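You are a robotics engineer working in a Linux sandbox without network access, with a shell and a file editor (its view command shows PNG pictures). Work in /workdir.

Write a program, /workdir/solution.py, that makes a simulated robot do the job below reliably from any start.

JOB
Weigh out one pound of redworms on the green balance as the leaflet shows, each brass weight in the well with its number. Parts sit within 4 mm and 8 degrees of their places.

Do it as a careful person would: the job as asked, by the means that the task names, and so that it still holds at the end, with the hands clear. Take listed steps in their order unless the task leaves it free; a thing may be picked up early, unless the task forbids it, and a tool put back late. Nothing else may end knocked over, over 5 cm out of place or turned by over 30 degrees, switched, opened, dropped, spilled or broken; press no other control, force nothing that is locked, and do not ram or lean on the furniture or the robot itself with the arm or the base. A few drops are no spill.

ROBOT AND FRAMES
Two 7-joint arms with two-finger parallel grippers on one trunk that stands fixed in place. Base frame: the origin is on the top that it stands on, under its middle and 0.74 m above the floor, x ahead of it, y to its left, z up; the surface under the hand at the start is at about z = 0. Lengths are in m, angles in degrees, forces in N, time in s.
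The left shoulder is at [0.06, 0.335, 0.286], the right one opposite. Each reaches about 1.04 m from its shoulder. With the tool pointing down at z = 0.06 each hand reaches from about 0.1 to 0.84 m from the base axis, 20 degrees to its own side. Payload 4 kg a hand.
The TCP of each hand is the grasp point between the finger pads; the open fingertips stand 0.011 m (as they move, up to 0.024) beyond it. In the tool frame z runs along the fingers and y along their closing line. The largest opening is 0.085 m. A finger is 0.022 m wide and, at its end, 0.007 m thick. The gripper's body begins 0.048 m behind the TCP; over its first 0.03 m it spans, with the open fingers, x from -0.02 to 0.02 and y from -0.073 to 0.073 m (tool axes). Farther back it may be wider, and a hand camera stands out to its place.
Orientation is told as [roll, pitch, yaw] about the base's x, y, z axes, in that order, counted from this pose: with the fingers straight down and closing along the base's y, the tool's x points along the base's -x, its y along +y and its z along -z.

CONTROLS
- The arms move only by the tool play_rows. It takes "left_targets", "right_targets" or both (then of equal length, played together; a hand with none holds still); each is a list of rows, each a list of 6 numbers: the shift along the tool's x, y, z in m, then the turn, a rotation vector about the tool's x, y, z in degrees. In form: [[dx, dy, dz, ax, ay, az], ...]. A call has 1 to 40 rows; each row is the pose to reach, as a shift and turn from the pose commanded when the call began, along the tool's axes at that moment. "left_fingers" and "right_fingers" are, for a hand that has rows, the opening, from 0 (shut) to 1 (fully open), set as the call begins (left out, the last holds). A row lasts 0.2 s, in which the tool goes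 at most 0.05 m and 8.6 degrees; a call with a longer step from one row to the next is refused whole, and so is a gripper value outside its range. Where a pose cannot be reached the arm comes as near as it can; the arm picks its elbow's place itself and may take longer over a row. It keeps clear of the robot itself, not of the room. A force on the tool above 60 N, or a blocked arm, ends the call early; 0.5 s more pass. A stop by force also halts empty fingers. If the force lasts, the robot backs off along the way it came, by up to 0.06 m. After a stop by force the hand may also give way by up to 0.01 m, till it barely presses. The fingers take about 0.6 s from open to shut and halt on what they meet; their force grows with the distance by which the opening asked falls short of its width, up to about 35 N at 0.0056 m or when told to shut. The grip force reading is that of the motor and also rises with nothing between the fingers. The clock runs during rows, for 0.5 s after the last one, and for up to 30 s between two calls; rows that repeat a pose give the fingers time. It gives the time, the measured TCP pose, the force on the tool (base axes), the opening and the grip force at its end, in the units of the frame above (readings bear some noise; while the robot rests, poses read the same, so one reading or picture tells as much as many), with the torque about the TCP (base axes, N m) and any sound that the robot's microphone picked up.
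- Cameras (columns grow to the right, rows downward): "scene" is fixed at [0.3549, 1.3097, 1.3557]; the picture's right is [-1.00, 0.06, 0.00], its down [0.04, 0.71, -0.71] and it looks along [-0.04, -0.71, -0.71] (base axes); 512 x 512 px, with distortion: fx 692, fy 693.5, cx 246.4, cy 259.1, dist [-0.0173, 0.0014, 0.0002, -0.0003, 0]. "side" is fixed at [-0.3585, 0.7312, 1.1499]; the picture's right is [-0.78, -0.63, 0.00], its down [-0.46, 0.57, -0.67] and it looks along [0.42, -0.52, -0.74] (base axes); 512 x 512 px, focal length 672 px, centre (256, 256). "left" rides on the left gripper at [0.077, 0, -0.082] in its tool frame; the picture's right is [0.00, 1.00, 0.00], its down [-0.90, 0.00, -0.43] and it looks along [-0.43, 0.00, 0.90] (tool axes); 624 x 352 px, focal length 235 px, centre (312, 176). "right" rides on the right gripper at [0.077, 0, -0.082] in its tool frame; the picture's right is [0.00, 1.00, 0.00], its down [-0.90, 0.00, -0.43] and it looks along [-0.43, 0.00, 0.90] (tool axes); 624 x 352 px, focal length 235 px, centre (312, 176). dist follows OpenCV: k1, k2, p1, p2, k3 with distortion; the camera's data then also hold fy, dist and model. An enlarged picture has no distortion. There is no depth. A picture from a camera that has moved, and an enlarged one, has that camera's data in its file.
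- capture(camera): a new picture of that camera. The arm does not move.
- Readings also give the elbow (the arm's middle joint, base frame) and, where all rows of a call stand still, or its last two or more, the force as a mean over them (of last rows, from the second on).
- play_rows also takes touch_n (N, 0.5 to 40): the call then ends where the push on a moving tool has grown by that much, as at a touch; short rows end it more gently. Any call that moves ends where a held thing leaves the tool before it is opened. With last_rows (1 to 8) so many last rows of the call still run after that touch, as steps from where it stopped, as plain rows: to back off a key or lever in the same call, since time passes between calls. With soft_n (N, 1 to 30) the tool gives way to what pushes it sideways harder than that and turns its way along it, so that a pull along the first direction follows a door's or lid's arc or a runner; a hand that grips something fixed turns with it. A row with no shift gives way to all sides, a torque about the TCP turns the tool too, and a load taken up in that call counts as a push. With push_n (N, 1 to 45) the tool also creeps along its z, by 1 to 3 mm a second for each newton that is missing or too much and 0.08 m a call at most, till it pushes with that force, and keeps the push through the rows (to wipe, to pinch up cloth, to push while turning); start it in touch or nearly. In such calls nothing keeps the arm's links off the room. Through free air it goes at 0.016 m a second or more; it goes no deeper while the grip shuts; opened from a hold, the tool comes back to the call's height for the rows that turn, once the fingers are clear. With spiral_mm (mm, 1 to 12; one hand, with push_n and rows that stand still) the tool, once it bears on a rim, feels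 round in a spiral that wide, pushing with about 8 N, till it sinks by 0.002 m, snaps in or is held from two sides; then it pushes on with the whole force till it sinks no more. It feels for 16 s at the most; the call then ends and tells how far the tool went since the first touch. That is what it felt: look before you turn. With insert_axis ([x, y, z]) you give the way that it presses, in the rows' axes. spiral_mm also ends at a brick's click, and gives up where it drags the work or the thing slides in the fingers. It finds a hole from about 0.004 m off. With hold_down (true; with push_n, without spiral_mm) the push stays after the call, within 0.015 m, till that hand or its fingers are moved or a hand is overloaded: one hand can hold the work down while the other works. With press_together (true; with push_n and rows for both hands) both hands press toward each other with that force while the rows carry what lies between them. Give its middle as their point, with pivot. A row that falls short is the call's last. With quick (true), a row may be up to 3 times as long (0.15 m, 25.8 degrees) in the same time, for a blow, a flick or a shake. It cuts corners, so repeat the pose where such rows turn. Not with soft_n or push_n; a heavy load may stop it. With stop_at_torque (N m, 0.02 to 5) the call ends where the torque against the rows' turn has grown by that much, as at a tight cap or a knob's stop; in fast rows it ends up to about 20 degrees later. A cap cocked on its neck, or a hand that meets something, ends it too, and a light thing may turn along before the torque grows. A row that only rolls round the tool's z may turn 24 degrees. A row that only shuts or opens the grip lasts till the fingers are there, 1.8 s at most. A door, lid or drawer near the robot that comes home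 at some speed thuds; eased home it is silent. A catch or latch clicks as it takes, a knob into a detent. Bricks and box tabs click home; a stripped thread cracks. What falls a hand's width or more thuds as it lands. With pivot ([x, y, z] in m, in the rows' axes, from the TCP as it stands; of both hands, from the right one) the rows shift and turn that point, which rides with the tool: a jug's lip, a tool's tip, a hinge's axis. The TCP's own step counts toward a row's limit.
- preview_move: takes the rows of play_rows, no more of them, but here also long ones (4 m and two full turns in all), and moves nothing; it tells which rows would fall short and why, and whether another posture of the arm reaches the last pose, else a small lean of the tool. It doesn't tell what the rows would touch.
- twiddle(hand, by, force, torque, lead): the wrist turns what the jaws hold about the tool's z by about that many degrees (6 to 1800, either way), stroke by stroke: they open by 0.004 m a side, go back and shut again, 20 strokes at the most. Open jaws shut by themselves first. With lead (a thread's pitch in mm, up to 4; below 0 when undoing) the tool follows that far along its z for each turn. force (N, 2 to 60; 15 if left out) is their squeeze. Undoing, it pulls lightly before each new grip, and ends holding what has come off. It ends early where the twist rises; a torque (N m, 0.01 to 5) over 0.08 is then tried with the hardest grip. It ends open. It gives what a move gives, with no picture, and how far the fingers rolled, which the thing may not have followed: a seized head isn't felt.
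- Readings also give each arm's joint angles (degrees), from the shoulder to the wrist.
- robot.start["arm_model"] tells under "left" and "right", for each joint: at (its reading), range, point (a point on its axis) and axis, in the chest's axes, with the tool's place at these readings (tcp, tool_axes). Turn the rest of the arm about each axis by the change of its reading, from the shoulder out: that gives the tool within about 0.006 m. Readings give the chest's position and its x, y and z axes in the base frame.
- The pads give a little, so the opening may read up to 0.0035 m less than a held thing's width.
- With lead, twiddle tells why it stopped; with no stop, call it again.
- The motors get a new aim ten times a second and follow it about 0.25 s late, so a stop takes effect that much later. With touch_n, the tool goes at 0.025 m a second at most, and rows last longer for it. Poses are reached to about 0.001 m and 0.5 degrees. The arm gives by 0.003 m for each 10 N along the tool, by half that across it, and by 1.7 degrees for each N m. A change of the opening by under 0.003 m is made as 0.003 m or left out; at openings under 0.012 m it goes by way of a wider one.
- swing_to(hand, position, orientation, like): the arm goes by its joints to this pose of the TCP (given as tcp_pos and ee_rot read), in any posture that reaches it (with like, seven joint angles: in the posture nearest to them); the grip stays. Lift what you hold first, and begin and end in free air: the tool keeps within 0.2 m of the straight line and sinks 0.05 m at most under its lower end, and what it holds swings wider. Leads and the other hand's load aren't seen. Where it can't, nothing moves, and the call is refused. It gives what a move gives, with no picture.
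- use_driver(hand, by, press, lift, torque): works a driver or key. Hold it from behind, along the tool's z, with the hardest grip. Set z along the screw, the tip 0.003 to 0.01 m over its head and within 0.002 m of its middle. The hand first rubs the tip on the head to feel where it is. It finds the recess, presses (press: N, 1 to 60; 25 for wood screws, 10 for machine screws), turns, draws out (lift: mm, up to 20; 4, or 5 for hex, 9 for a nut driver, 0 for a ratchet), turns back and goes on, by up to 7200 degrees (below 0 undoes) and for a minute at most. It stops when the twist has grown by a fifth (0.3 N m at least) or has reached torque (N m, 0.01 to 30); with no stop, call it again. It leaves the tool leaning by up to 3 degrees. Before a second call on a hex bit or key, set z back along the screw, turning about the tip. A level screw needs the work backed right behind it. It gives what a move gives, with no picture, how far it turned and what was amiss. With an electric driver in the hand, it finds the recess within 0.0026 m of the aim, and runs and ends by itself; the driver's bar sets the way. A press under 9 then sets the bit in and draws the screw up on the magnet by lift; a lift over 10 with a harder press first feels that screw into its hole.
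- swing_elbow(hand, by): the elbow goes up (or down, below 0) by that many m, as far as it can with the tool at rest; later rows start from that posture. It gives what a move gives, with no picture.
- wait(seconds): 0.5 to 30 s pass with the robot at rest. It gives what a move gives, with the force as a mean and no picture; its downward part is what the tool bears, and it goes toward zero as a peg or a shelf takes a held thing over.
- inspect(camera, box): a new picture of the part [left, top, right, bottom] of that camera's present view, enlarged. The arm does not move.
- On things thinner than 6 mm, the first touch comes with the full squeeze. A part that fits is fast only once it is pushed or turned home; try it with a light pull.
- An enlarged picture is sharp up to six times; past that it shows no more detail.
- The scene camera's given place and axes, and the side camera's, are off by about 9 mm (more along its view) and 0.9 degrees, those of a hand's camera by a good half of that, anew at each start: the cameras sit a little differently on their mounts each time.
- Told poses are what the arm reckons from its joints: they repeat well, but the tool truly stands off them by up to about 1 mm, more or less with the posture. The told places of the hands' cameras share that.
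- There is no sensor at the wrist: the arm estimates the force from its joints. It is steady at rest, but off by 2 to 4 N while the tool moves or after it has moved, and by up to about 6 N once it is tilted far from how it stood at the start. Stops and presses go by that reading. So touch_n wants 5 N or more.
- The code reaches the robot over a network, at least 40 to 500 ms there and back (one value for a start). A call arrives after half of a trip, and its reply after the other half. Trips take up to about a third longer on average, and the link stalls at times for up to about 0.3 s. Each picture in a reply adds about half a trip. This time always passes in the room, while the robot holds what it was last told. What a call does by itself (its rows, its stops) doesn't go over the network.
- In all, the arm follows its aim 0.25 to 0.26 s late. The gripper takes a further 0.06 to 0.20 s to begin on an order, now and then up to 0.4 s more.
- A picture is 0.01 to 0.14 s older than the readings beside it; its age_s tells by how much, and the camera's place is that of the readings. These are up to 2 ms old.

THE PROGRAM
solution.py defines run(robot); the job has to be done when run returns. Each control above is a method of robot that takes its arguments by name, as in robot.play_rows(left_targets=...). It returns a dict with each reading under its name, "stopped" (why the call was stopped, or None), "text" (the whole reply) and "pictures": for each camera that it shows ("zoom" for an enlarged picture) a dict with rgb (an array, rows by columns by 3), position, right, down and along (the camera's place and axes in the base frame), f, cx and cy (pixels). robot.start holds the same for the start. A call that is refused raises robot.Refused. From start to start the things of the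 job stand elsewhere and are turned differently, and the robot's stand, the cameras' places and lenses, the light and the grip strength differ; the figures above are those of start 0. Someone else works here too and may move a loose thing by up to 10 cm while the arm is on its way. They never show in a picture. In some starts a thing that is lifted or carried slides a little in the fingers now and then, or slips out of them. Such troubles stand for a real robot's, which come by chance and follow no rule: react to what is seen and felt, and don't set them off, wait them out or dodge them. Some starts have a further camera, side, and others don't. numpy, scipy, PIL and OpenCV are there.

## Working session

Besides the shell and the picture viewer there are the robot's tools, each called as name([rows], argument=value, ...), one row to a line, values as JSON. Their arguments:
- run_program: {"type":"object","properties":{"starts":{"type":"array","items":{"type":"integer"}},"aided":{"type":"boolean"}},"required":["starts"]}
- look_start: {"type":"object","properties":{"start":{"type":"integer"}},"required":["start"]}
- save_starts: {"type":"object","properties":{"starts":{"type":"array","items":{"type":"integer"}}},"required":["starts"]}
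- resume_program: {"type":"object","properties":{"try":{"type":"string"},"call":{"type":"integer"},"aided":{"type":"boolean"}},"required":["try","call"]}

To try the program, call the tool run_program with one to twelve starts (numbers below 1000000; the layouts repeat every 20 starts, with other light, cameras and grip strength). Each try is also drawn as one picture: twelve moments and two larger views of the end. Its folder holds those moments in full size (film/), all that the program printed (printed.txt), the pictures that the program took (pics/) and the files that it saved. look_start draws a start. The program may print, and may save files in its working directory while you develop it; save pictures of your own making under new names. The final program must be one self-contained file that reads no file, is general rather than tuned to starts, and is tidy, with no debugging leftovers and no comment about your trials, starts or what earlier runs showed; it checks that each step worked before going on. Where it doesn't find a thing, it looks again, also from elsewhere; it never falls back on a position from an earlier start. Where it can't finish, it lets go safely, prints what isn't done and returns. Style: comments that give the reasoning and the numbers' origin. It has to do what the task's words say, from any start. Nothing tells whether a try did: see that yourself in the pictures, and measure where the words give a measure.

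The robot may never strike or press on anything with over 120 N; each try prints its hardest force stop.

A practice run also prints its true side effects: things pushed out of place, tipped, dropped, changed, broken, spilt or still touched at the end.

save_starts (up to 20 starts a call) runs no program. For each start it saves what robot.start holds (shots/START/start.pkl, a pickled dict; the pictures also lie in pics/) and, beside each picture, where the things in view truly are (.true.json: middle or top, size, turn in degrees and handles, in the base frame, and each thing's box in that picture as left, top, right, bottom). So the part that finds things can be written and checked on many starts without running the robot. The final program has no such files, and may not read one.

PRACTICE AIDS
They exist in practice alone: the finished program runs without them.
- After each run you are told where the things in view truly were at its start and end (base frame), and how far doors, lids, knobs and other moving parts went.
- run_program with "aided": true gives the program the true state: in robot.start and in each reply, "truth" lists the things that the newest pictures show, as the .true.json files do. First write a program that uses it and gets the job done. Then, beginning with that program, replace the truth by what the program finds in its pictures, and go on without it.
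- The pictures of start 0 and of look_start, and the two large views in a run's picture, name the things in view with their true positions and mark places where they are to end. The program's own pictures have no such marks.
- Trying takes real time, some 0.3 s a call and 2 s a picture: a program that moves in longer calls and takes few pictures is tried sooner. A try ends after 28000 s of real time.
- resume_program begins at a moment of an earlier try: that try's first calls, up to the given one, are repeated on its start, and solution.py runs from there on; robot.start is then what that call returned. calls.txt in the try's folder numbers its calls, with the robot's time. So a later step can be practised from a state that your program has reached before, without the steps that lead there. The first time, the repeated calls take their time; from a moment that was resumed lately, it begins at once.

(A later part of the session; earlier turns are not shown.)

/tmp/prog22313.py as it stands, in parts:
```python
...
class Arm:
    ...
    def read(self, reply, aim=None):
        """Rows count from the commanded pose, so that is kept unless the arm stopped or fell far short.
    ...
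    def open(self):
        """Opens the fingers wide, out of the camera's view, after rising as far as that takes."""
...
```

run_program(starts=[100,101,102,103,104,105,106,107,108,109,110,111])

```text
start 100: the program ran to its end; ended at 1165 s after 379 calls; force stops 0; side effects: none; picture: runs/015_start100/film.png
truly, at the start (base frame, m): green counter balance middle [0.428, 0.026, 0.069], turned 45.0 degrees; black weight plate middle [0.364, 0.264, 0.04], turned -9.0 degrees; white cup holder middle [0.502, -0.343, 0.04], turned 80.0 degrees; eight ounce weight middle [0.231, 0.18, 0.027], turned 101.0 degrees; four ounce weight middle [0.213, 0.46, 0.027], turned -106.0 degrees; two ounce weight middle [0.257, 0.461, 0.024], turned -9.0 degrees; two ounce weight middle [0.467, 0.3, 0.024], turned 13.0 degrees; redworm portion middle [0.373, -0.181, 0.041], turned 84.0 degrees; redworm portion middle [0.171, -0.25, 0.037], turned 2.0 degrees; redworm portion middle [0.272, -0.202, 0.041], turned 170.0 degrees; redworm portion middle [0.253, -0.414, 0.041], turned 101.0 degrees; right pan carrier middle [0.488, 0.086, 0.072], turned to 0.0 degrees (shut -5.0, open 5.0); balance beam middle [0.428, 0.026, 0.046], turned to -0.0 degrees (shut -2.0, open 2.0); left pan carrier middle [0.368, -0.034, 0.072], turned to 0.0 degrees (shut -5.0, open 5.0); leaflet middle [0.68, 0.02, 0.133], turned -90.0 degrees; weights board middle [0.365, 0.349, 0.012], turned -85.0 degrees
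truly, at the end (base frame, m): green counter balance middle [0.428, 0.026, 0.069], turned 45.0 degrees; black weight plate middle [0.368, -0.035, 0.107], turned 46.0 degrees; white cup holder middle [0.488, 0.085, 0.107], turned 135.0 degrees; eight ounce weight middle [0.323, -0.036, 0.114], turned 113.0 degrees; four ounce weight middle [0.368, 0.01, 0.11], turned 165.0 degrees; two ounce weight middle [0.368, -0.08, 0.107], turned -99.0 degrees; two ounce weight middle [0.413, -0.034, 0.107], turned -29.0 degrees; redworm portion middle [0.443, 0.085, 0.124], turned 54.0 degrees; redworm portion middle [0.533, 0.085, 0.124], turned -112.0 degrees; redworm portion middle [0.489, 0.039, 0.124], turned 64.0 degrees; redworm portion middle [0.488, 0.129, 0.124], turned 12.0 degrees; weights board middle [0.365, 0.349, 0.012], turned -85.0 degrees; portions board middle [0.358, -0.302, 0.012], turned -97.0 degrees
truly, parts that move: right pan carrier turns from -5 (shut) to 5 (open) degrees: 0 at the start, -2.1 to 2.2 on the way, 0.1 at the end; balance beam turns from -2 (shut) to 2 (open) degrees: -0 at the start, -2.2 to 2.1 on the way, -0.1 at the end; left pan carrier turns from -5 (shut) to 5 (open) degrees: 0 at the start, -2.1 to 2.2 on the way, 0.1 at the end
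One pound of redworms is weighed out.

start 101: the program ran to its end; ended at 1051 s after 387 calls; force stops 0; side effects: none; picture: runs/015_start101/film.png
truly, at the start (base frame, m): green counter balance middle [0.354, 0.005, 0.069], turned 178.0 degrees; black weight plate middle [0.37, 0.415, 0.04], turned -105.0 degrees; white cup holder middle [0.443, -0.271, 0.04], turned -117.0 degrees; eight ounce weight middle [0.171, 0.363, 0.031], turned -52.0 degrees; four ounce weight middle [0.103, 0.242, 0.018], turned -177.0 degrees; two ounce weight middle [0.236, 0.421, 0.024], turned 32.0 degrees; two ounce weight middle [0.498, 0.348, 0.024], turned 169.0 degrees; redworm portion middle [0.401, -0.119, 0.041], turned 8.0 degrees; redworm portion middle [0.148, -0.312, 0.037], turned 58.0 degrees; redworm portion middle [0.276, -0.257, 0.041], turned -174.0 degrees; redworm portion middle [0.249, -0.166, 0.041], turned 17.0 degrees; portions board middle [0.335, -0.233, 0.012], turned -84.0 degrees; left pan carrier middle [0.439, 0.001, 0.072], turned to 0.0 degrees (shut -5.0, open 5.0); leaflet middle [0.631, 0.074, 0.133], turned -90.0 degrees; balance beam middle [0.354, 0.005, 0.046], turned to -0.0 degrees (shut -2.0, open 2.0); right pan carrier middle [0.269, 0.009, 0.072], turned to 0.0 degrees (shut -5.0, open 5.0)
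truly, at the end (base frame, m): green counter balance middle [0.354, 0.005, 0.069], turned 177.0 degrees; black weight plate middle [0.438, 0.001, 0.107], turned 177.0 degrees; white cup holder middle [0.269, 0.009, 0.107], turned -92.0 degrees; eight ounce weight middle [0.469, -0.032, 0.114], turned -8.0 degrees; four ounce weight middle [0.406, -0.029, 0.11], turned 123.0 degrees; two ounce weight middle [0.472, 0.032, 0.107], turned -17.0 degrees; two ounce weight middle [0.408, 0.034, 0.107], turned 121.0 degrees; redworm portion middle [0.3, -0.024, 0.124], turned 81.0 degrees; redworm portion middle [0.238, 0.042, 0.124], turned -10.0 degrees; redworm portion middle [0.236, -0.021, 0.124], turned 168.0 degrees; redworm portion middle [0.302, 0.039, 0.124], turned -31.0 degrees; weights board middle [0.34, 0.385, 0.012], turned -90.0 degrees; portions board middle [0.335, -0.233, 0.012], turned -84.0 degrees
truly, parts that move: left pan carrier turns from -5 (shut) to 5 (open) degrees: 0 at the start, -2 to 2.2 on the way, 0.1 at the end; balance beam turns from -2 (shut) to 2 (open) degrees: -0 at the start, -2.2 to 2 on the way, -0.1 at the end; right pan carrier turns from -5 (shut) to 5 (open) degrees: 0 at the start, -2 to 2.2 on the way, 0.1 at the end
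Setback: the fingers did not close on the 2 oz weight as they should.
One pound of redworms is weighed out.

start 102: the program ran to its end; ended at 1160 s after 376 calls; force stops 0; side effects: none; picture: runs/015_start102/film.png
truly, at the start (base frame, m): green counter balance middle [0.382, 0.044, 0.069], turned -34.0 degrees; black weight plate middle [0.432, 0.461, 0.04], turned -35.0 degrees; white cup holder middle [0.535, -0.299, 0.04], turned 15.0 degrees; eight ounce weight middle [0.21, 0.324, 0.026], turned 149.0 degrees; four ounce weight middle [0.143, 0.243, 0.018], turned 34.0 degrees; two ounce weight middle [0.247, 0.449, 0.024], turned -37.0 degrees; two ounce weight middle [0.49, 0.325, 0.024], turned 130.0 degrees; redworm portion middle [0.512, -0.14, 0.041], turned -129.0 degrees; redworm portion middle [0.235, -0.151, 0.041], turned 79.0 degrees; redworm portion middle [0.286, -0.239, 0.041], turned -68.0 degrees; redworm portion middle [0.198, -0.258, 0.037], turned -83.0 degrees; leaflet middle [0.68, 0.07, 0.133], turned -90.0 degrees; right pan carrier middle [0.453, -0.004, 0.072], turned to 0.0 degrees (shut -5.0, open 5.0); left pan carrier middle [0.311, 0.091, 0.072], turned to 0.0 degrees (shut -5.0, open 5.0); balance beam middle [0.382, 0.044, 0.046], turned to -0.0 degrees (shut -2.0, open 2.0); portions board middle [0.387, -0.245, 0.012], turned -88.0 degrees
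truly, at the end (base frame, m): green counter balance middle [0.382, 0.044, 0.069], turned -34.0 degrees; black weight plate middle [0.312, 0.091, 0.107], turned -34.0 degrees; white cup holder middle [0.452, -0.003, 0.107], turned 56.0 degrees; eight ounce weight middle [0.303, 0.134, 0.114], turned -154.0 degrees; four ounce weight middle [0.356, 0.1, 0.11], turned 44.0 degrees; two ounce weight middle [0.268, 0.082, 0.107], turned -88.0 degrees; two ounce weight middle [0.32, 0.047, 0.107], turned 63.0 degrees; redworm portion middle [0.444, 0.041, 0.124], turned -73.0 degrees; redworm portion middle [0.408, -0.011, 0.124], turned 76.0 degrees; redworm portion middle [0.497, 0.006, 0.124], turned 17.0 degrees; redworm portion middle [0.461, -0.047, 0.124], turned 166.0 degrees; weights board middle [0.394, 0.393, 0.012], turned -89.0 degrees; portions board middle [0.387, -0.245, 0.012], turned -88.0 degrees
truly, parts that move: right pan carrier turns from -5 (shut) to 5 (open) degrees: 0 at the start, -2.2 to 2.2 on the way, 0.1 at the end; left pan carrier turns from -5 (shut) to 5 (open) degrees: 0 at the start, -2.2 to 2.2 on the way, 0.1 at the end; balance beam turns from -2 (shut) to 2 (open) degrees: -0 at the start, -2.2 to 2.2 on the way, -0.1 at the end
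Setback: the fingers did not close on the 2 oz weight as they should.
One pound of redworms is weighed out.

start 103: the program ran to its end; ended at 1282 s after 433 calls; force stops 0; side effects: none; picture: runs/015_start103/film.png
truly, at the start (base frame, m): green counter balance middle [0.314, -0.102, 0.069], turned 37.0 degrees; black weight plate middle [0.441, 0.297, 0.04], turned -95.0 degrees; white cup holder middle [0.518, -0.437, 0.04], turned 34.0 degrees; eight ounce weight middle [0.105, 0.121, 0.022], turned 63.0 degrees; four ounce weight middle [0.245, 0.365, 0.027], turned 117.0 degrees; two ounce weight middle [0.182, 0.25, 0.01], turned 44.0 degrees; two ounce weight middle [0.393, 0.157, 0.024], turned -56.0 degrees; redworm portion middle [0.507, 0.014, 0.032], turned 63.0 degrees; redworm portion middle [0.178, -0.299, 0.037], turned 45.0 degrees; redworm portion middle [0.171, -0.452, 0.032], turned -7.0 degrees; redworm portion middle [0.31, -0.395, 0.041], turned 44.0 degrees; leaflet middle [0.681, -0.067, 0.133], turned -89.0 degrees; right pan carrier middle [0.382, -0.051, 0.072], turned to 0.0 degrees (shut -5.0, open 5.0); left pan carrier middle [0.246, -0.153, 0.072], turned to 0.0 degrees (shut -5.0, open 5.0); balance beam middle [0.314, -0.102, 0.046], turned to -0.0 degrees (shut -2.0, open 2.0); portions board middle [0.367, -0.413, 0.012], turned -92.0 degrees
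truly, at the end (base frame, m): green counter balance middle [0.314, -0.102, 0.069], turned 37.0 degrees; black weight plate middle [0.246, -0.154, 0.107], turned 37.0 degrees; white cup holder middle [0.382, -0.05, 0.107], turned 127.0 degrees; eight ounce weight middle [0.201, -0.147, 0.114], turned 116.0 degrees; four ounce weight middle [0.253, -0.11, 0.11], turned 33.0 degrees; two ounce weight middle [0.24, -0.198, 0.107], turned 146.0 degrees; two ounce weight middle [0.291, -0.16, 0.107], turned -95.0 degrees; redworm portion middle [0.338, -0.043, 0.124], turned 10.0 degrees; redworm portion middle [0.426, -0.056, 0.124], turned 11.0 degrees; redworm portion middle [0.388, -0.006, 0.124], turned 76.0 degrees; redworm portion middle [0.376, -0.095, 0.124], turned 96.0 degrees; portions board middle [0.367, -0.413, 0.012], turned -92.0 degrees
truly, parts that move: right pan carrier turns from -5 (shut) to 5 (open) degrees: 0 at the start, -2.2 to 2.2 on the way, 0.1 at the end; left pan carrier turns from -5 (shut) to 5 (open) degrees: 0 at the start, -2.2 to 2.2 on the way, 0.1 at the end; balance beam turns from -2 (shut) to 2 (open) degrees: -0 at the start, -2.2 to 2.2 on the way, -0.1 at the end
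Setback: the fingers did not close on the white cup holder as they should.
One pound of redworms is weighed out.

start 104: the program ran to its end; ended at 1357 s after 450 calls; force stops 0; side effects: none; picture: runs/015_start104/film.png
truly, at the start (base frame, m): green counter balance middle [0.339, 0.215, 0.069], turned -167.0 degrees; black weight plate middle [0.377, 0.635, 0.039], turned -19.0 degrees; white cup holder middle [0.398, -0.279, 0.04], turned -77.0 degrees; eight ounce weight middle [0.26, 0.503, 0.031], turned 127.0 degrees; four ounce weight middle [0.252, 0.35, 0.027], turned 152.0 degrees; two ounce weight middle [0.223, 0.663, 0.01], turned 22.0 degrees; two ounce weight middle [0.423, 0.487, 0.024], turned -29.0 degrees; redworm portion middle [0.447, 0.056, 0.032], turned 160.0 degrees; redworm portion middle [0.122, 0.034, 0.026], turned -111.0 degrees; redworm portion middle [0.241, -0.13, 0.041], turned 15.0 degrees; redworm portion middle [0.143, -0.228, 0.036], turned 143.0 degrees; left pan carrier middle [0.422, 0.235, 0.072], turned to 0.0 degrees (shut -5.0, open 5.0); balance beam middle [0.339, 0.215, 0.046], turned to -0.0 degrees (shut -2.0, open 2.0); right pan carrier middle [0.256, 0.195, 0.072], turned to 0.0 degrees (shut -5.0, open 5.0); weights board middle [0.34, 0.485, 0.012], turned -90.0 degrees; leaflet middle [0.629, 0.144, 0.133], turned -91.0 degrees
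truly, at the end (base frame, m): green counter balance middle [0.339, 0.215, 0.069], turned -167.0 degrees; black weight plate middle [0.422, 0.235, 0.107], turned -167.0 degrees; white cup holder middle [0.257, 0.195, 0.107], turned 14.0 degrees; eight ounce weight middle [0.46, 0.212, 0.113], turned 62.0 degrees; four ounce weight middle [0.399, 0.197, 0.11], turned 123.0 degrees; two ounce weight middle [0.446, 0.273, 0.107], turned -59.0 degrees; two ounce weight middle [0.384, 0.258, 0.107], turned -62.0 degrees; redworm portion middle [0.296, 0.171, 0.124], turned -156.0 degrees; redworm portion middle [0.218, 0.219, 0.124], turned 156.0 degrees; redworm portion middle [0.28, 0.233, 0.124], turned 28.0 degrees; redworm portion middle [0.235, 0.156, 0.124], turned 96.0 degrees; weights board middle [0.34, 0.485, 0.012], turned -90.0 degrees; portions board middle [0.338, -0.146, 0.012], turned -89.0 degrees; left pan carrier middle [0.422, 0.235, 0.072], turned to 0.2 degrees (shut -5.0, open 5.0); right pan carrier middle [0.256, 0.195, 0.072], turned to 0.2 degrees (shut -5.0, open 5.0); balance beam middle [0.339, 0.215, 0.046], turned to -0.2 degrees (shut -2.0, open 2.0)
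truly, parts that move: left pan carrier turns from -5 (shut) to 5 (open) degrees: 0 at the start, -2.2 to 2.2 on the way, 0.2 at the end; balance beam turns from -2 (shut) to 2 (open) degrees: -0 at the start, -2.2 to 2.2 on the way, -0.2 at the end; right pan carrier turns from -5 (shut) to 5 (open) degrees: 0 at the start, -2.2 to 2.2 on the way, 0.2 at the end
Setback: the 4 oz weight slipped out of the fingers.
One pound of redworms is weighed out.

start 105: the program ran to its end; ended at 1523 s after 523 calls; force stops 0; side effects: none; picture: runs/015_start105/film.png
truly, at the start (base frame, m): green counter balance middle [0.416, 0.194, 0.069], turned 22.0 degrees; black weight plate middle [0.419, 0.662, 0.04], turned 79.0 degrees; white cup holder middle [0.459, -0.234, 0.04], turned 8.0 degrees; eight ounce weight middle [0.251, 0.644, 0.031], turned -61.0 degrees; four ounce weight middle [0.258, 0.579, 0.027], turned 135.0 degrees; two ounce weight middle [0.104, 0.427, 0.015], turned -35.0 degrees; two ounce weight middle [0.521, 0.579, 0.024], turned 82.0 degrees; redworm portion middle [0.493, 0.036, 0.041], turned -62.0 degrees; redworm portion middle [0.2, 0.042, 0.037], turned -174.0 degrees; redworm portion middle [0.122, -0.064, 0.032], turned 169.0 degrees; redworm portion middle [0.27, -0.205, 0.041], turned 100.0 degrees; left pan carrier middle [0.338, 0.161, 0.072], turned to 0.0 degrees (shut -5.0, open 5.0); portions board middle [0.39, -0.095, 0.012], turned -90.0 degrees; balance beam middle [0.416, 0.194, 0.046], turned to -0.0 degrees (shut -2.0, open 2.0); right pan carrier middle [0.495, 0.226, 0.072], turned to 0.0 degrees (shut -5.0, open 5.0); weights board middle [0.39, 0.557, 0.012], turned -91.0 degrees
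truly, at the end (base frame, m): green counter balance middle [0.416, 0.194, 0.069], turned 22.0 degrees; black weight plate middle [0.338, 0.162, 0.107], turned 22.0 degrees; white cup holder middle [0.495, 0.226, 0.107], turned -68.0 degrees; eight ounce weight middle [0.296, 0.179, 0.114], turned -159.0 degrees; four ounce weight middle [0.355, 0.203, 0.11], turned 70.0 degrees; two ounce weight middle [0.321, 0.12, 0.107], turned -62.0 degrees; two ounce weight middle [0.38, 0.144, 0.107], turned 29.0 degrees; redworm portion middle [0.452, 0.242, 0.124], turned 6.0 degrees; redworm portion middle [0.478, 0.185, 0.124], turned -62.0 degrees; redworm portion middle [0.512, 0.268, 0.124], turned 24.0 degrees; redworm portion middle [0.537, 0.208, 0.124], turned 97.0 degrees; weights board middle [0.39, 0.557, 0.012], turned -91.0 degrees; portions board middle [0.39, -0.095, 0.012], turned -90.0 degrees
truly, parts that move: left pan carrier turns from -5 (shut) to 5 (open) degrees: 0 at the start, -1.5 to 2.2 on the way, 0.1 at the end; balance beam turns from -2 (shut) to 2 (open) degrees: -0 at the start, -2.2 to 1.5 on the way, -0.1 at the end; right pan carrier turns from -5 (shut) to 5 (open) degrees: 0 at the start, -1.5 to 2.2 on the way, 0.1 at the end
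Setback: the 4 oz weight slipped out of the fingers.
Setback: the 2 oz weight is not as expected in the fingers.
Setback: the cup of redworms is no longer where it was.
Setback: the cup of redworms slipped out of the fingers.
Setback: the cup of redworms slipped out of the fingers.
One pound of redworms is weighed out.

start 106: the program ran to its end; ended at 1023 s after 384 calls; force stops 0; side effects: none; picture: runs/015_start106/film.png
truly, at the start (base frame, m): green counter balance middle [0.368, 0.053, 0.069], turned -23.0 degrees; black weight plate middle [0.363, 0.491, 0.038], turned 171.0 degrees; white cup holder middle [0.503, -0.287, 0.04], turned 85.0 degrees; eight ounce weight middle [0.259, 0.214, 0.031], turned 77.0 degrees; four ounce weight middle [0.226, 0.271, 0.027], turned -75.0 degrees; two ounce weight middle [0.158, 0.191, 0.015], turned -16.0 degrees; two ounce weight middle [0.473, 0.407, 0.024], turned 93.0 degrees; redworm portion middle [0.402, -0.159, 0.041], turned -85.0 degrees; redworm portion middle [0.158, -0.198, 0.032], turned 77.0 degrees; redworm portion middle [0.264, -0.323, 0.041], turned -64.0 degrees; redworm portion middle [0.276, -0.495, 0.026], turned 177.0 degrees; portions board middle [0.39, -0.295, 0.012], turned -90.0 degrees; left pan carrier middle [0.29, 0.086, 0.072], turned to 0.0 degrees (shut -5.0, open 5.0); right pan carrier middle [0.446, 0.02, 0.072], turned to 0.0 degrees (shut -5.0, open 5.0); balance beam middle [0.368, 0.053, 0.046], turned to -0.0 degrees (shut -2.0, open 2.0); weights board middle [0.39, 0.335, 0.012], turned -90.0 degrees
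truly, at the end (base frame, m): green counter balance middle [0.368, 0.053, 0.069], turned -23.0 degrees; black weight plate middle [0.289, 0.086, 0.107], turned -23.0 degrees; white cup holder middle [0.446, 0.02, 0.107], turned 158.0 degrees; eight ounce weight middle [0.272, 0.127, 0.114], turned 68.0 degrees; four ounce weight middle [0.33, 0.103, 0.11], turned -96.0 degrees; two ounce weight middle [0.248, 0.068, 0.107], turned 37.0 degrees; two ounce weight middle [0.307, 0.043, 0.107], turned 25.0 degrees; redworm portion middle [0.428, 0.062, 0.124], turned -16.0 degrees; redworm portion middle [0.487, 0.039, 0.124], turned 169.0 degrees; redworm portion middle [0.404, 0.003, 0.124], turned -11.0 degrees; redworm portion middle [0.463, -0.021, 0.124], turned 179.0 degrees; weights board middle [0.39, 0.335, 0.012], turned -90.0 degrees; portions board middle [0.39, -0.295, 0.012], turned -90.0 degrees
truly, parts that move: left pan carrier turns from -5 (shut) to 5 (open) degrees: 0 at the start, -2.2 to 2.2 on the way, 0 at the end; right pan carrier turns from -5 (shut) to 5 (open) degrees: 0 at the start, -2.2 to 2.2 on the way, 0 at the end; balance beam turns from -2 (shut) to 2 (open) degrees: -0 at the start, -2.2 to 2.2 on the way, -0 at the end
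One pound of redworms is weighed out.

start 107: the program ran to its end; ended at 1096 s after 403 calls; force stops 0; side effects: none; picture: runs/015_start107/film.png
truly, at the start (base frame, m): green counter balance middle [0.422, 0.018, 0.069], turned -55.0 degrees; black weight plate middle [0.491, 0.424, 0.04], turned -166.0 degrees; white cup holder middle [0.498, -0.326, 0.04], turned -34.0 degrees; eight ounce weight middle [0.311, 0.239, 0.031], turned 115.0 degrees; four ounce weight middle [0.235, 0.458, 0.027], turned 86.0 degrees; two ounce weight middle [0.215, 0.328, 0.024], turned 30.0 degrees; two ounce weight middle [0.349, 0.418, 0.024], turned -93.0 degrees; redworm portion middle [0.505, -0.188, 0.041], turned -110.0 degrees; redworm portion middle [0.254, -0.299, 0.041], turned 4.0 degrees; redworm portion middle [0.181, -0.188, 0.032], turned -149.0 degrees; redworm portion middle [0.281, -0.428, 0.041], turned -156.0 degrees; portions board middle [0.39, -0.295, 0.012], turned -90.0 degrees; right pan carrier middle [0.471, -0.052, 0.072], turned to 0.0 degrees (shut -5.0, open 5.0); left pan carrier middle [0.373, 0.087, 0.072], turned to 0.0 degrees (shut -5.0, open 5.0); balance beam middle [0.422, 0.018, 0.046], turned to -0.0 degrees (shut -2.0, open 2.0); leaflet middle [0.68, 0.02, 0.133], turned -90.0 degrees
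truly, at the end (base frame, m): green counter balance middle [0.422, 0.018, 0.069], turned -55.0 degrees; black weight plate middle [0.374, 0.087, 0.107], turned -55.0 degrees; white cup holder middle [0.471, -0.052, 0.107], turned 35.0 degrees; eight ounce weight middle [0.382, 0.132, 0.114], turned 106.0 degrees; four ounce weight middle [0.419, 0.079, 0.11], turned 70.0 degrees; two ounce weight middle [0.331, 0.095, 0.107], turned 21.0 degrees; two ounce weight middle [0.366, 0.043, 0.107], turned -147.0 degrees; redworm portion middle [0.479, -0.007, 0.124], turned -89.0 degrees; redworm portion middle [0.515, -0.059, 0.124], turned -64.0 degrees; redworm portion middle [0.463, -0.095, 0.124], turned 67.0 degrees; redworm portion middle [0.427, -0.043, 0.124], turned -105.0 degrees; weights board middle [0.376, 0.378, 0.012], turned -84.0 degrees; portions board middle [0.39, -0.295, 0.012], turned -90.0 degrees
truly, parts that move: right pan carrier turns from -5 (shut) to 5 (open) degrees: 0 at the start, -2.2 to 2.2 on the way, 0.1 at the end; left pan carrier turns from -5 (shut) to 5 (open) degrees: 0 at the start, -2.2 to 2.2 on the way, 0.1 at the end; balance beam turns from -2 (shut) to 2 (open) degrees: -0 at the start, -2.2 to 2.2 on the way, -0.1 at the end
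Setback: the fingers did not close on the 4 oz weight as they should.
One pound of redworms is weighed out.

start 108: the program ran to its end; ended at 961 s after 334 calls; force stops 0; side effects: none; picture: runs/015_start108/film.png
truly, at the start (base frame, m): green counter balance middle [0.379, 0.049, 0.069], turned 6.0 degrees; black weight plate middle [0.559, 0.393, 0.04], turned -78.0 degrees; white cup holder middle [0.484, -0.385, 0.041], turned 102.0 degrees; eight ounce weight middle [0.212, 0.407, 0.027], turned 129.0 degrees; four ounce weight middle [0.268, 0.467, 0.027], turned -171.0 degrees; two ounce weight middle [0.29, 0.295, 0.024], turned -23.0 degrees; two ounce weight middle [0.5, 0.278, 0.024], turned -40.0 degrees; redworm portion middle [0.497, -0.191, 0.041], turned 47.0 degrees; redworm portion middle [0.252, -0.155, 0.041], turned -147.0 degrees; redworm portion middle [0.2, -0.282, 0.037], turned -127.0 degrees; redworm portion middle [0.297, -0.304, 0.041], turned 53.0 degrees; right pan carrier middle [0.464, 0.058, 0.072], turned to 0.0 degrees (shut -5.0, open 5.0); balance beam middle [0.379, 0.049, 0.046], turned to -0.0 degrees (shut -2.0, open 2.0); left pan carrier middle [0.294, 0.04, 0.072], turned to 0.0 degrees (shut -5.0, open 5.0); portions board middle [0.39, -0.295, 0.012], turned -90.0 degrees; leaflet middle [0.68, 0.02, 0.133], turned -90.0 degrees
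truly, at the end (base frame, m): green counter balance middle [0.379, 0.049, 0.069], turned 6.0 degrees; black weight plate middle [0.295, 0.04, 0.107], turned 6.0 degrees; white cup holder middle [0.464, 0.059, 0.107], turned -174.0 degrees; eight ounce weight middle [0.259, 0.069, 0.114], turned 151.0 degrees; four ounce weight middle [0.324, 0.075, 0.11], turned 120.0 degrees; two ounce weight middle [0.267, 0.005, 0.107], turned -63.0 degrees; two ounce weight middle [0.33, 0.012, 0.107], turned -78.0 degrees; redworm portion middle [0.429, 0.087, 0.124], turned 84.0 degrees; redworm portion middle [0.436, 0.024, 0.124], turned -141.0 degrees; redworm portion middle [0.499, 0.03, 0.124], turned 166.0 degrees; redworm portion middle [0.491, 0.094, 0.124], turned -137.0 degrees; weights board middle [0.395, 0.347, 0.012], turned -90.0 degrees; portions board middle [0.39, -0.295, 0.012], turned -90.0 degrees
truly, parts that move: right pan carrier turns from -5 (shut) to 5 (open) degrees: 0 at the start, -1.6 to 2.2 on the way, 0.1 at the end; balance beam turns from -2 (shut) to 2 (open) degrees: -0 at the start, -2.2 to 1.6 on the way, -0.1 at the end; left pan carrier turns from -5 (shut) to 5 (open) degrees: 0 at the start, -1.6 to 2.2 on the way, 0.1 at the end
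One pound of redworms is weighed out.

start 109: the program ran to its end; ended at 1275 s after 446 calls; force stops 0; side effects: none; picture: runs/015_start109/film.png
truly, at the start (base frame, m): green counter balance middle [0.272, -0.041, 0.069], turned -136.0 degrees; black weight plate middle [0.405, 0.428, 0.039], turned -82.0 degrees; white cup holder middle [0.455, -0.433, 0.041], turned 64.0 degrees; eight ounce weight middle [0.271, 0.219, 0.031], turned 68.0 degrees; four ounce weight middle [0.206, 0.435, 0.027], turned 115.0 degrees; two ounce weight middle [0.178, 0.336, 0.024], turned -74.0 degrees; two ounce weight middle [0.381, 0.267, 0.024], turned 107.0 degrees; redworm portion middle [0.466, -0.123, 0.032], turned 143.0 degrees; redworm portion middle [0.157, -0.353, 0.037], turned 132.0 degrees; redworm portion middle [0.18, -0.236, 0.041], turned -44.0 degrees; redworm portion middle [0.257, -0.378, 0.041], turned -91.0 degrees; left pan carrier middle [0.334, 0.018, 0.072], turned to 0.0 degrees (shut -5.0, open 5.0); leaflet middle [0.63, -0.03, 0.133], turned -90.0 degrees; balance beam middle [0.272, -0.041, 0.046], turned to -0.0 degrees (shut -2.0, open 2.0); portions board middle [0.344, -0.346, 0.012], turned -90.0 degrees; right pan carrier middle [0.21, -0.1, 0.072], turned to 0.0 degrees (shut -5.0, open 5.0)
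truly, at the end (base frame, m): green counter balance middle [0.272, -0.041, 0.069], turned -136.0 degrees; black weight plate middle [0.334, 0.017, 0.107], turned -136.0 degrees; white cup holder middle [0.21, -0.099, 0.107], turned 134.0 degrees; eight ounce weight middle [0.378, 0.016, 0.114], turned 50.0 degrees; four ounce weight middle [0.333, -0.029, 0.11], turned 23.0 degrees; two ounce weight middle [0.334, 0.062, 0.107], turned -32.0 degrees; two ounce weight middle [0.289, 0.018, 0.107], turned 61.0 degrees; redworm portion middle [0.255, -0.1, 0.124], turned 114.0 degrees; redworm portion middle [0.165, -0.097, 0.124], turned -157.0 degrees; redworm portion middle [0.21, -0.145, 0.124], turned -30.0 degrees; redworm portion middle [0.212, -0.056, 0.124], turned 7.0 degrees; portions board middle [0.344, -0.346, 0.012], turned -90.0 degrees; weights board middle [0.33, 0.287, 0.012], turned -96.0 degrees
truly, parts that move: left pan carrier turns from -5 (shut) to 5 (open) degrees: 0 at the start, -2 to 2.2 on the way, 0.1 at the end; balance beam turns from -2 (shut) to 2 (open) degrees: -0 at the start, -2.2 to 2 on the way, -0.1 at the end; right pan carrier turns from -5 (shut) to 5 (open) degrees: 0 at the start, -2 to 2.2 on the way, 0.1 at the end
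Setback: the cup of redworms does not sit right.
Setback: the cup of redworms slipped out of the fingers.
One pound of redworms is weighed out.

start 110: the program ran to its end; ended at 1350 s after 465 calls; force stops 0; side effects: none; picture: runs/015_start110/film.png
truly, at the start (base frame, m): green counter balance middle [0.338, 0.046, 0.069], turned 42.0 degrees; black weight plate middle [0.366, 0.306, 0.04], turned 105.0 degrees; white cup holder middle [0.477, -0.325, 0.041], turned 105.0 degrees; eight ounce weight middle [0.272, 0.515, 0.031], turned 150.0 degrees; four ounce weight middle [0.192, 0.496, 0.027], turned 147.0 degrees; two ounce weight middle [0.162, 0.33, 0.024], turned -59.0 degrees; two ounce weight middle [0.533, 0.433, 0.01], turned -85.0 degrees; redworm portion middle [0.31, -0.142, 0.041], turned 59.0 degrees; redworm portion middle [0.155, -0.376, 0.038], turned -7.0 degrees; redworm portion middle [0.116, -0.241, 0.026], turned -94.0 degrees; redworm portion middle [0.262, -0.37, 0.041], turned -54.0 degrees; right pan carrier middle [0.401, 0.103, 0.072], turned to 0.0 degrees (shut -5.0, open 5.0); balance beam middle [0.338, 0.046, 0.046], turned to -0.0 degrees (shut -2.0, open 2.0); leaflet middle [0.627, 0.083, 0.133], turned -90.0 degrees; left pan carrier middle [0.275, -0.011, 0.072], turned to 0.0 degrees (shut -5.0, open 5.0); portions board middle [0.34, -0.245, 0.012], turned -90.0 degrees
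truly, at the end (base frame, m): green counter balance middle [0.338, 0.046, 0.069], turned 42.0 degrees; black weight plate middle [0.274, -0.011, 0.107], turned 42.0 degrees; white cup holder middle [0.402, 0.103, 0.107], turned 132.0 degrees; eight ounce weight middle [0.23, -0.008, 0.114], turned 43.0 degrees; four ounce weight middle [0.277, 0.033, 0.11], turned 37.0 degrees; two ounce weight middle [0.32, -0.013, 0.107], turned -31.0 degrees; two ounce weight middle [0.272, -0.055, 0.107], turned 42.0 degrees; redworm portion middle [0.356, 0.104, 0.124], turned 13.0 degrees; redworm portion middle [0.403, 0.147, 0.124], turned -23.0 degrees; redworm portion middle [0.446, 0.1, 0.124], turned -141.0 degrees; redworm portion middle [0.4, 0.057, 0.124], turned -87.0 degrees; weights board middle [0.329, 0.395, 0.012], turned -93.0 degrees; portions board middle [0.34, -0.245, 0.012], turned -90.0 degrees
truly, parts that move: right pan carrier turns from -5 (shut) to 5 (open) degrees: 0 at the start, -1.8 to 2.2 on the way, 0.1 at the end; balance beam turns from -2 (shut) to 2 (open) degrees: -0 at the start, -2.2 to 1.8 on the way, -0.1 at the end; left pan carrier turns from -5 (shut) to 5 (open) degrees: 0 at the start, -1.8 to 2.2 on the way, 0.1 at the end
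Setback: the fingers did not close on the black weight plate as they should.
One pound of redworms is weighed out.

start 111: the program ran to its end; ended at 1049 s after 379 calls; force stops 0; side effects: none; picture: runs/015_start111/film.png
truly, at the start (base frame, m): green counter balance middle [0.384, 0.062, 0.069], turned -176.0 degrees; black weight plate middle [0.414, 0.456, 0.04], turned -27.0 degrees; white cup holder middle [0.493, -0.36, 0.04], turned -178.0 degrees; eight ounce weight middle [0.316, 0.294, 0.031], turned 43.0 degrees; four ounce weight middle [0.22, 0.315, 0.027], turned -9.0 degrees; two ounce weight middle [0.288, 0.474, 0.024], turned 136.0 degrees; two ounce weight middle [0.48, 0.319, 0.024], turned -77.0 degrees; redworm portion middle [0.408, -0.099, 0.026], turned 152.0 degrees; redworm portion middle [0.329, -0.278, 0.041], turned 90.0 degrees; redworm portion middle [0.236, -0.309, 0.041], turned 77.0 degrees; redworm portion middle [0.139, -0.202, 0.032], turned -153.0 degrees; left pan carrier middle [0.469, 0.068, 0.072], turned to 0.0 degrees (shut -5.0, open 5.0); portions board middle [0.39, -0.295, 0.012], turned -90.0 degrees; balance beam middle [0.384, 0.062, 0.046], turned to -0.0 degrees (shut -2.0, open 2.0); right pan carrier middle [0.299, 0.056, 0.072], turned to 0.0 degrees (shut -5.0, open 5.0); weights board middle [0.381, 0.355, 0.012], turned -85.0 degrees
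truly, at the end (base frame, m): green counter balance middle [0.384, 0.062, 0.069], turned -176.0 degrees; black weight plate middle [0.469, 0.067, 0.107], turned -176.0 degrees; white cup holder middle [0.3, 0.056, 0.107], turned -86.0 degrees; eight ounce weight middle [0.504, 0.038, 0.114], turned 18.0 degrees; four ounce weight middle [0.44, 0.033, 0.11], turned 54.0 degrees; two ounce weight middle [0.499, 0.102, 0.107], turned 81.0 degrees; two ounce weight middle [0.435, 0.097, 0.107], turned -102.0 degrees; redworm portion middle [0.265, 0.087, 0.124], turned 12.0 degrees; redworm portion middle [0.334, 0.027, 0.124], turned -161.0 degrees; redworm portion middle [0.33, 0.091, 0.124], turned 127.0 degrees; redworm portion middle [0.271, 0.023, 0.124], turned 165.0 degrees; weights board middle [0.381, 0.355, 0.012], turned -85.0 degrees; portions board middle [0.39, -0.295, 0.012], turned -90.0 degrees
truly, parts that move: left pan carrier turns from -5 (shut) to 5 (open) degrees: 0 at the start, -1.5 to 2.2 on the way, 0.1 at the end; balance beam turns from -2 (shut) to 2 (open) degrees: -0 at the start, -2.2 to 1.5 on the way, -0.1 at the end; right pan carrier turns from -5 (shut) to 5 (open) degrees: 0 at the start, -1.5 to 2.2 on the way, 0.1 at the end
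One pound of redworms is weighed out.
```

```bash
cd /workdir; ls runs/015_start105 runs/015_start105/film; cat runs/015_start105/printed.txt | head; tail -3 runs/015_start105/calls.txt | cut -c1-200
```

```text
runs/015_start105:
calls.txt
film
film.png
pics
printed.txt
solution.py

runs/015_start105/film:
00_0s.png
01_44s.png
02_110s.png
03_173s.png
04_272s.png
05_386s.png
06_479s.png
07_665s.png
08_919s.png
09_1137s.png
10_1366s.png
11_1523s.png
Setback: the 4 oz weight slipped out of the fingers.
Setback: the 2 oz weight is not as expected in the fingers.
Setback: the cup of redworms is no longer where it was.
Setback: the cup of redworms slipped out of the fingers.
Setback: the cup of redworms slipped out of the fingers.
One pound of redworms is weighed out.
521 1504.1 s inspect
522 1521.7 s swing_to
523 1523.0 s swing_to
```

View /workdir/runs/015_start105/film.png

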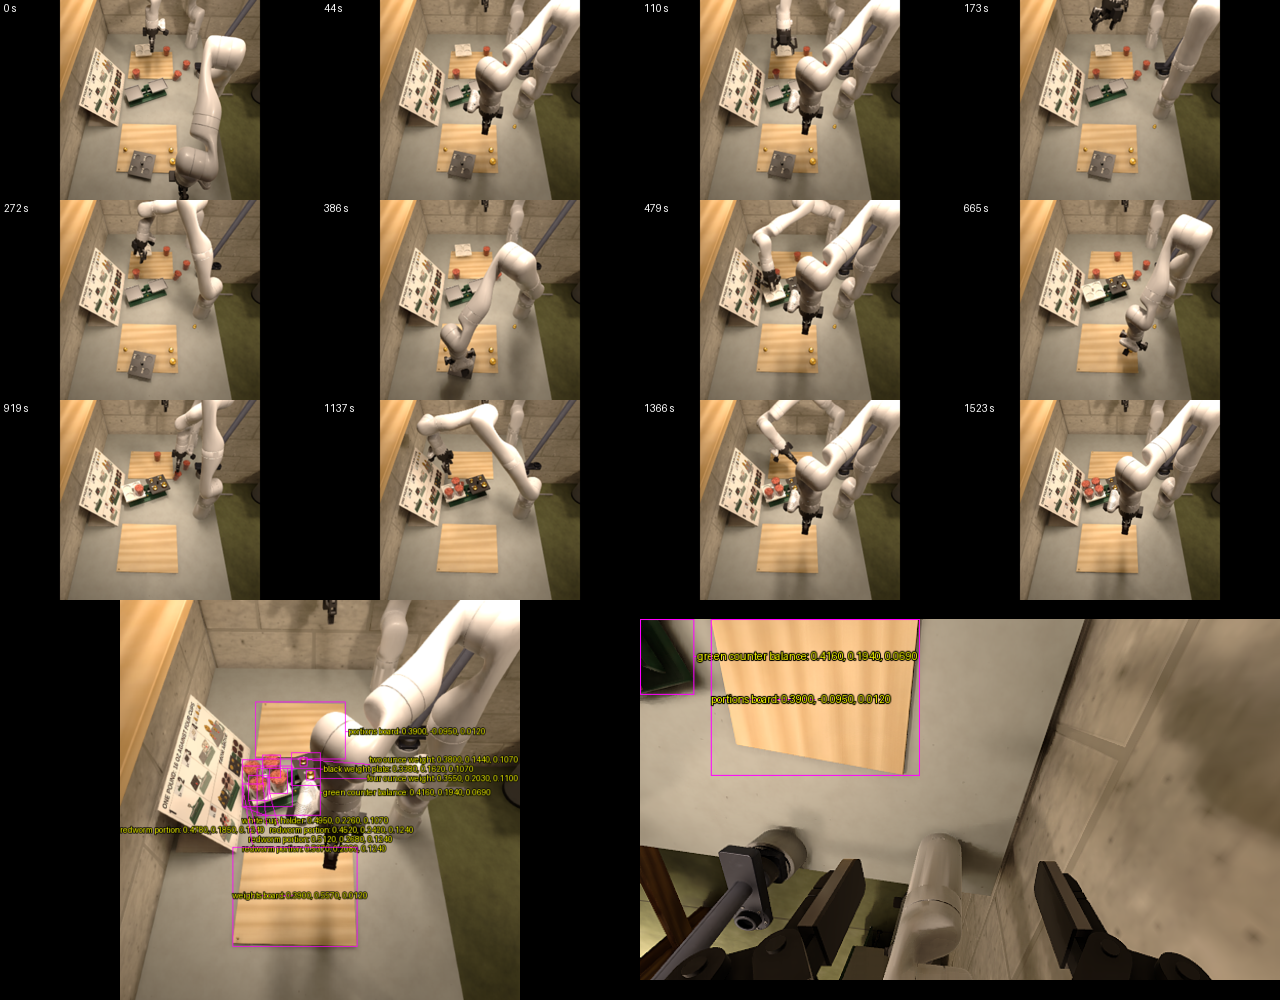

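```bash
cd /workdir; cat > /tmp/meas.py <<'EOF'
import numpy as np,sys
def R(a): a=np.radians(a); return np.array([[np.cos(a),-np.sin(a)],[np.sin(a),np.cos(a)]])
def check(k,bal,pl,ho,w8,w4,w2,cups):
    b=np.array(bal[:2]); r=R(bal[2]); loc=lambda p:(np.array(p[:2])-b)@r
    d=lambda p,x,y:1e3*np.linalg.norm(loc(p)-[x,y])
    wells=[(i*.032,j*.032) for i in(-1,1) for j in(-1,1)]
    e=[d(pl,-.085,0),d(ho,.085,0),d(w8,-.085-.032,.032),d(w4,-.085+.032,.032)]
    e+=[min(d(w,-.085+x,-.032) for w in w2) for x in(-.032,.032)]+[min(d(c,.085+x,y) for c in cups) for x,y in wells]
    t=[abs((pl[2]-bal[2]+180)%360-180),abs((ho[2]-bal[2]+45)%90-45)]
    print(k,'mm from ideal place',np.round(e,1),'max %.1f'%max(e),'tray turns',t)
exec(open(sys.argv[1]).read())
EOF
cat > /tmp/d15.py <<'EOF'
check(100,(.428,.026,45),(.368,-.035,46),(.488,.085,135),(.323,-.036),(.368,.01),[(.368,-.08),(.413,-.034)],[(.443,.085),(.533,.085),(.489,.039),(.488,.129)])
check(101,(.354,.005,177),(.438,.001,177),(.269,.009,-92),(.469,-.032),(.406,-.029),[(.472,.032),(.408,.034)],[(.3,-.024),(.238,.042),(.236,-.021),(.302,.039)])
check(102,(.382,.044,-34),(.312,.091,-34),(.452,-.003,56),(.303,.134),(.356,.1),[(.268,.082),(.32,.047)],[(.444,.041),(.408,-.011),(.497,.006),(.461,-.047)])
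check(103,(.314,-.102,37),(.246,-.154,37),(.382,-.05,127),(.201,-.147),(.253,-.11),[(.24,-.198),(.291,-.16)],[(.338,-.043),(.426,-.056),(.388,-.006),(.376,-.095)])
check(104,(.339,.215,-167),(.422,.235,-167),(.257,.195,14),(.46,.212),(.399,.197),[(.446,.273),(.384,.258)],[(.296,.171),(.218,.219),(.28,.233),(.235,.156)])
check(105,(.416,.194,22),(.338,.162,22),(.495,.226,-68),(.296,.179),(.355,.203),[(.321,.12),(.38,.144)],[(.452,.242),(.478,.185),(.512,.268),(.537,.208)])
check(106,(.368,.053,-23),(.289,.086,-23),(.446,.02,158),(.272,.127),(.33,.103),[(.248,.068),(.307,.043)],[(.428,.062),(.487,.039),(.404,.003),(.463,-.021)])
check(107,(.422,.018,-55),(.374,.087,-55),(.471,-.052,35),(.382,.132),(.419,.079),[(.331,.095),(.366,.043)],[(.479,-.007),(.515,-.059),(.463,-.095),(.427,-.043)])
check(108,(.379,.049,6),(.295,.04,6),(.464,.059,-174),(.259,.069),(.324,.075),[(.267,.005),(.33,.012)],[(.429,.087),(.436,.024),(.499,.03),(.491,.094)])
check(109,(.272,-.041,-136),(.334,.017,-136),(.21,-.099,134),(.378,.016),(.333,-.029),[(.334,.062),(.289,.018)],[(.255,-.1),(.165,-.097),(.21,-.145),(.212,-.056)])
check(110,(.338,.046,42),(.274,-.011,42),(.402,.103,132),(.23,-.008),(.277,.033),[(.32,-.013),(.272,-.055)],[(.356,.104),(.403,.147),(.446,.1),(.4,.057)])
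check(111,(.384,.062,-176),(.469,.067,-176),(.3,.056,-86),(.504,.038),(.44,.033),[(.499,.102),(.435,.097)],[(.265,.087),(.334,.027),(.33,.091),(.271,.023)])
EOF
python3 /tmp/meas.py /tmp/d15.py
cat > /tmp/ends.py <<'EOF'
import glob,cv2,sys,numpy as np
rows=[]
for d in sorted(glob.glob(f'/workdir/runs/{sys.argv[1]}_start*')):
    p=sorted(glob.glob(d+'/pics/*.png'))
    ims=[]
    for f in (p[-3],p[-1]):
        im=cv2.imread(f); s=min(300/im.shape[0],320/im.shape[1]); im=cv2.resize(im,None,fx=s,fy=s,interpolation=cv2.INTER_AREA)
        c=np.zeros((300,320,3),np.uint8); c[:im.shape[0],:im.shape[1]]=im; cv2.putText(c,d.split('start')[-1],(3,14),0,.5,(0,255,255),1); ims.append(c)
    rows.append(np.hstack(ims))
while len(rows)%3: rows.append(rows[0]*0)
cv2.imwrite('/workdir/v/ends.png',np.vstack([np.hstack(rows[i:i+3]) for i in range(0,len(rows),3)]))
EOF
python3 /tmp/ends.py 015
```

```text
100 mm from ideal place [0.9 1.1 1.9 1.2 0.6 0.2 2.1 1.1 1.2 2.4] max 2.4 tray turns [1, 0]
101 mm from ideal place [1.  0.5 1.1 1.  1.3 0.6 1.  0.6 1.4 0.5] max 1.4 tray turns [0, 1]
102 mm from ideal place [0.7 0.7 2.  0.2 1.3 0.2 1.2 0.2 1.  0.9] max 2.0 tray turns [0, 0]
103 mm from ideal place [0.9 0.9 0.3 1.8 0.2 0.6 0.8 1.8 1.3 0.2] max 1.8 tray turns [0, 0]
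104 mm from ideal place [0.9 1.2 1.9 1.7 0.5 0.6 1.3 1.7 0.9 3.2] max 3.2 tray turns [0, 1]
105 mm from ideal place [0.8 0.2 1.  0.8 1.6 1.2 1.2 1.9 0.6 0.7] max 1.9 tray turns [0, 0]
106 mm from ideal place [0.8 0.3 1.4 1.7 1.3 1.3 0.3 1.3 1.2 2.6] max 2.6 tray turns [0, 1]
107 mm from ideal place [1.  0.4 0.9 1.4 2.4 0.6 1.1 0.4 1.2 0.6] max 2.4 tray turns [0, 0]
108 mm from ideal place [0.5 1.2 0.5 1.1 1.  0.5 1.6 0.9 0.7 1.4] max 1.6 tray turns [0, 0]
109 mm from ideal place [1.4 1.4 1.3 1.9 1.3 1.4 1.3 1.4 2.3 0.3] max 2.3 tray turns [0, 0]
110 mm from ideal place [0.8 0.8 0.6 1.3 1.2 0.2 1.4 1.2 0.6 1.2] max 1.4 tray turns [0, 0]
111 mm from ideal place [1.  0.8 1.1 1.2 0.5 0.7 1.3 0.9 1.2 1.8] max 1.8 tray turns [0, 0]
```

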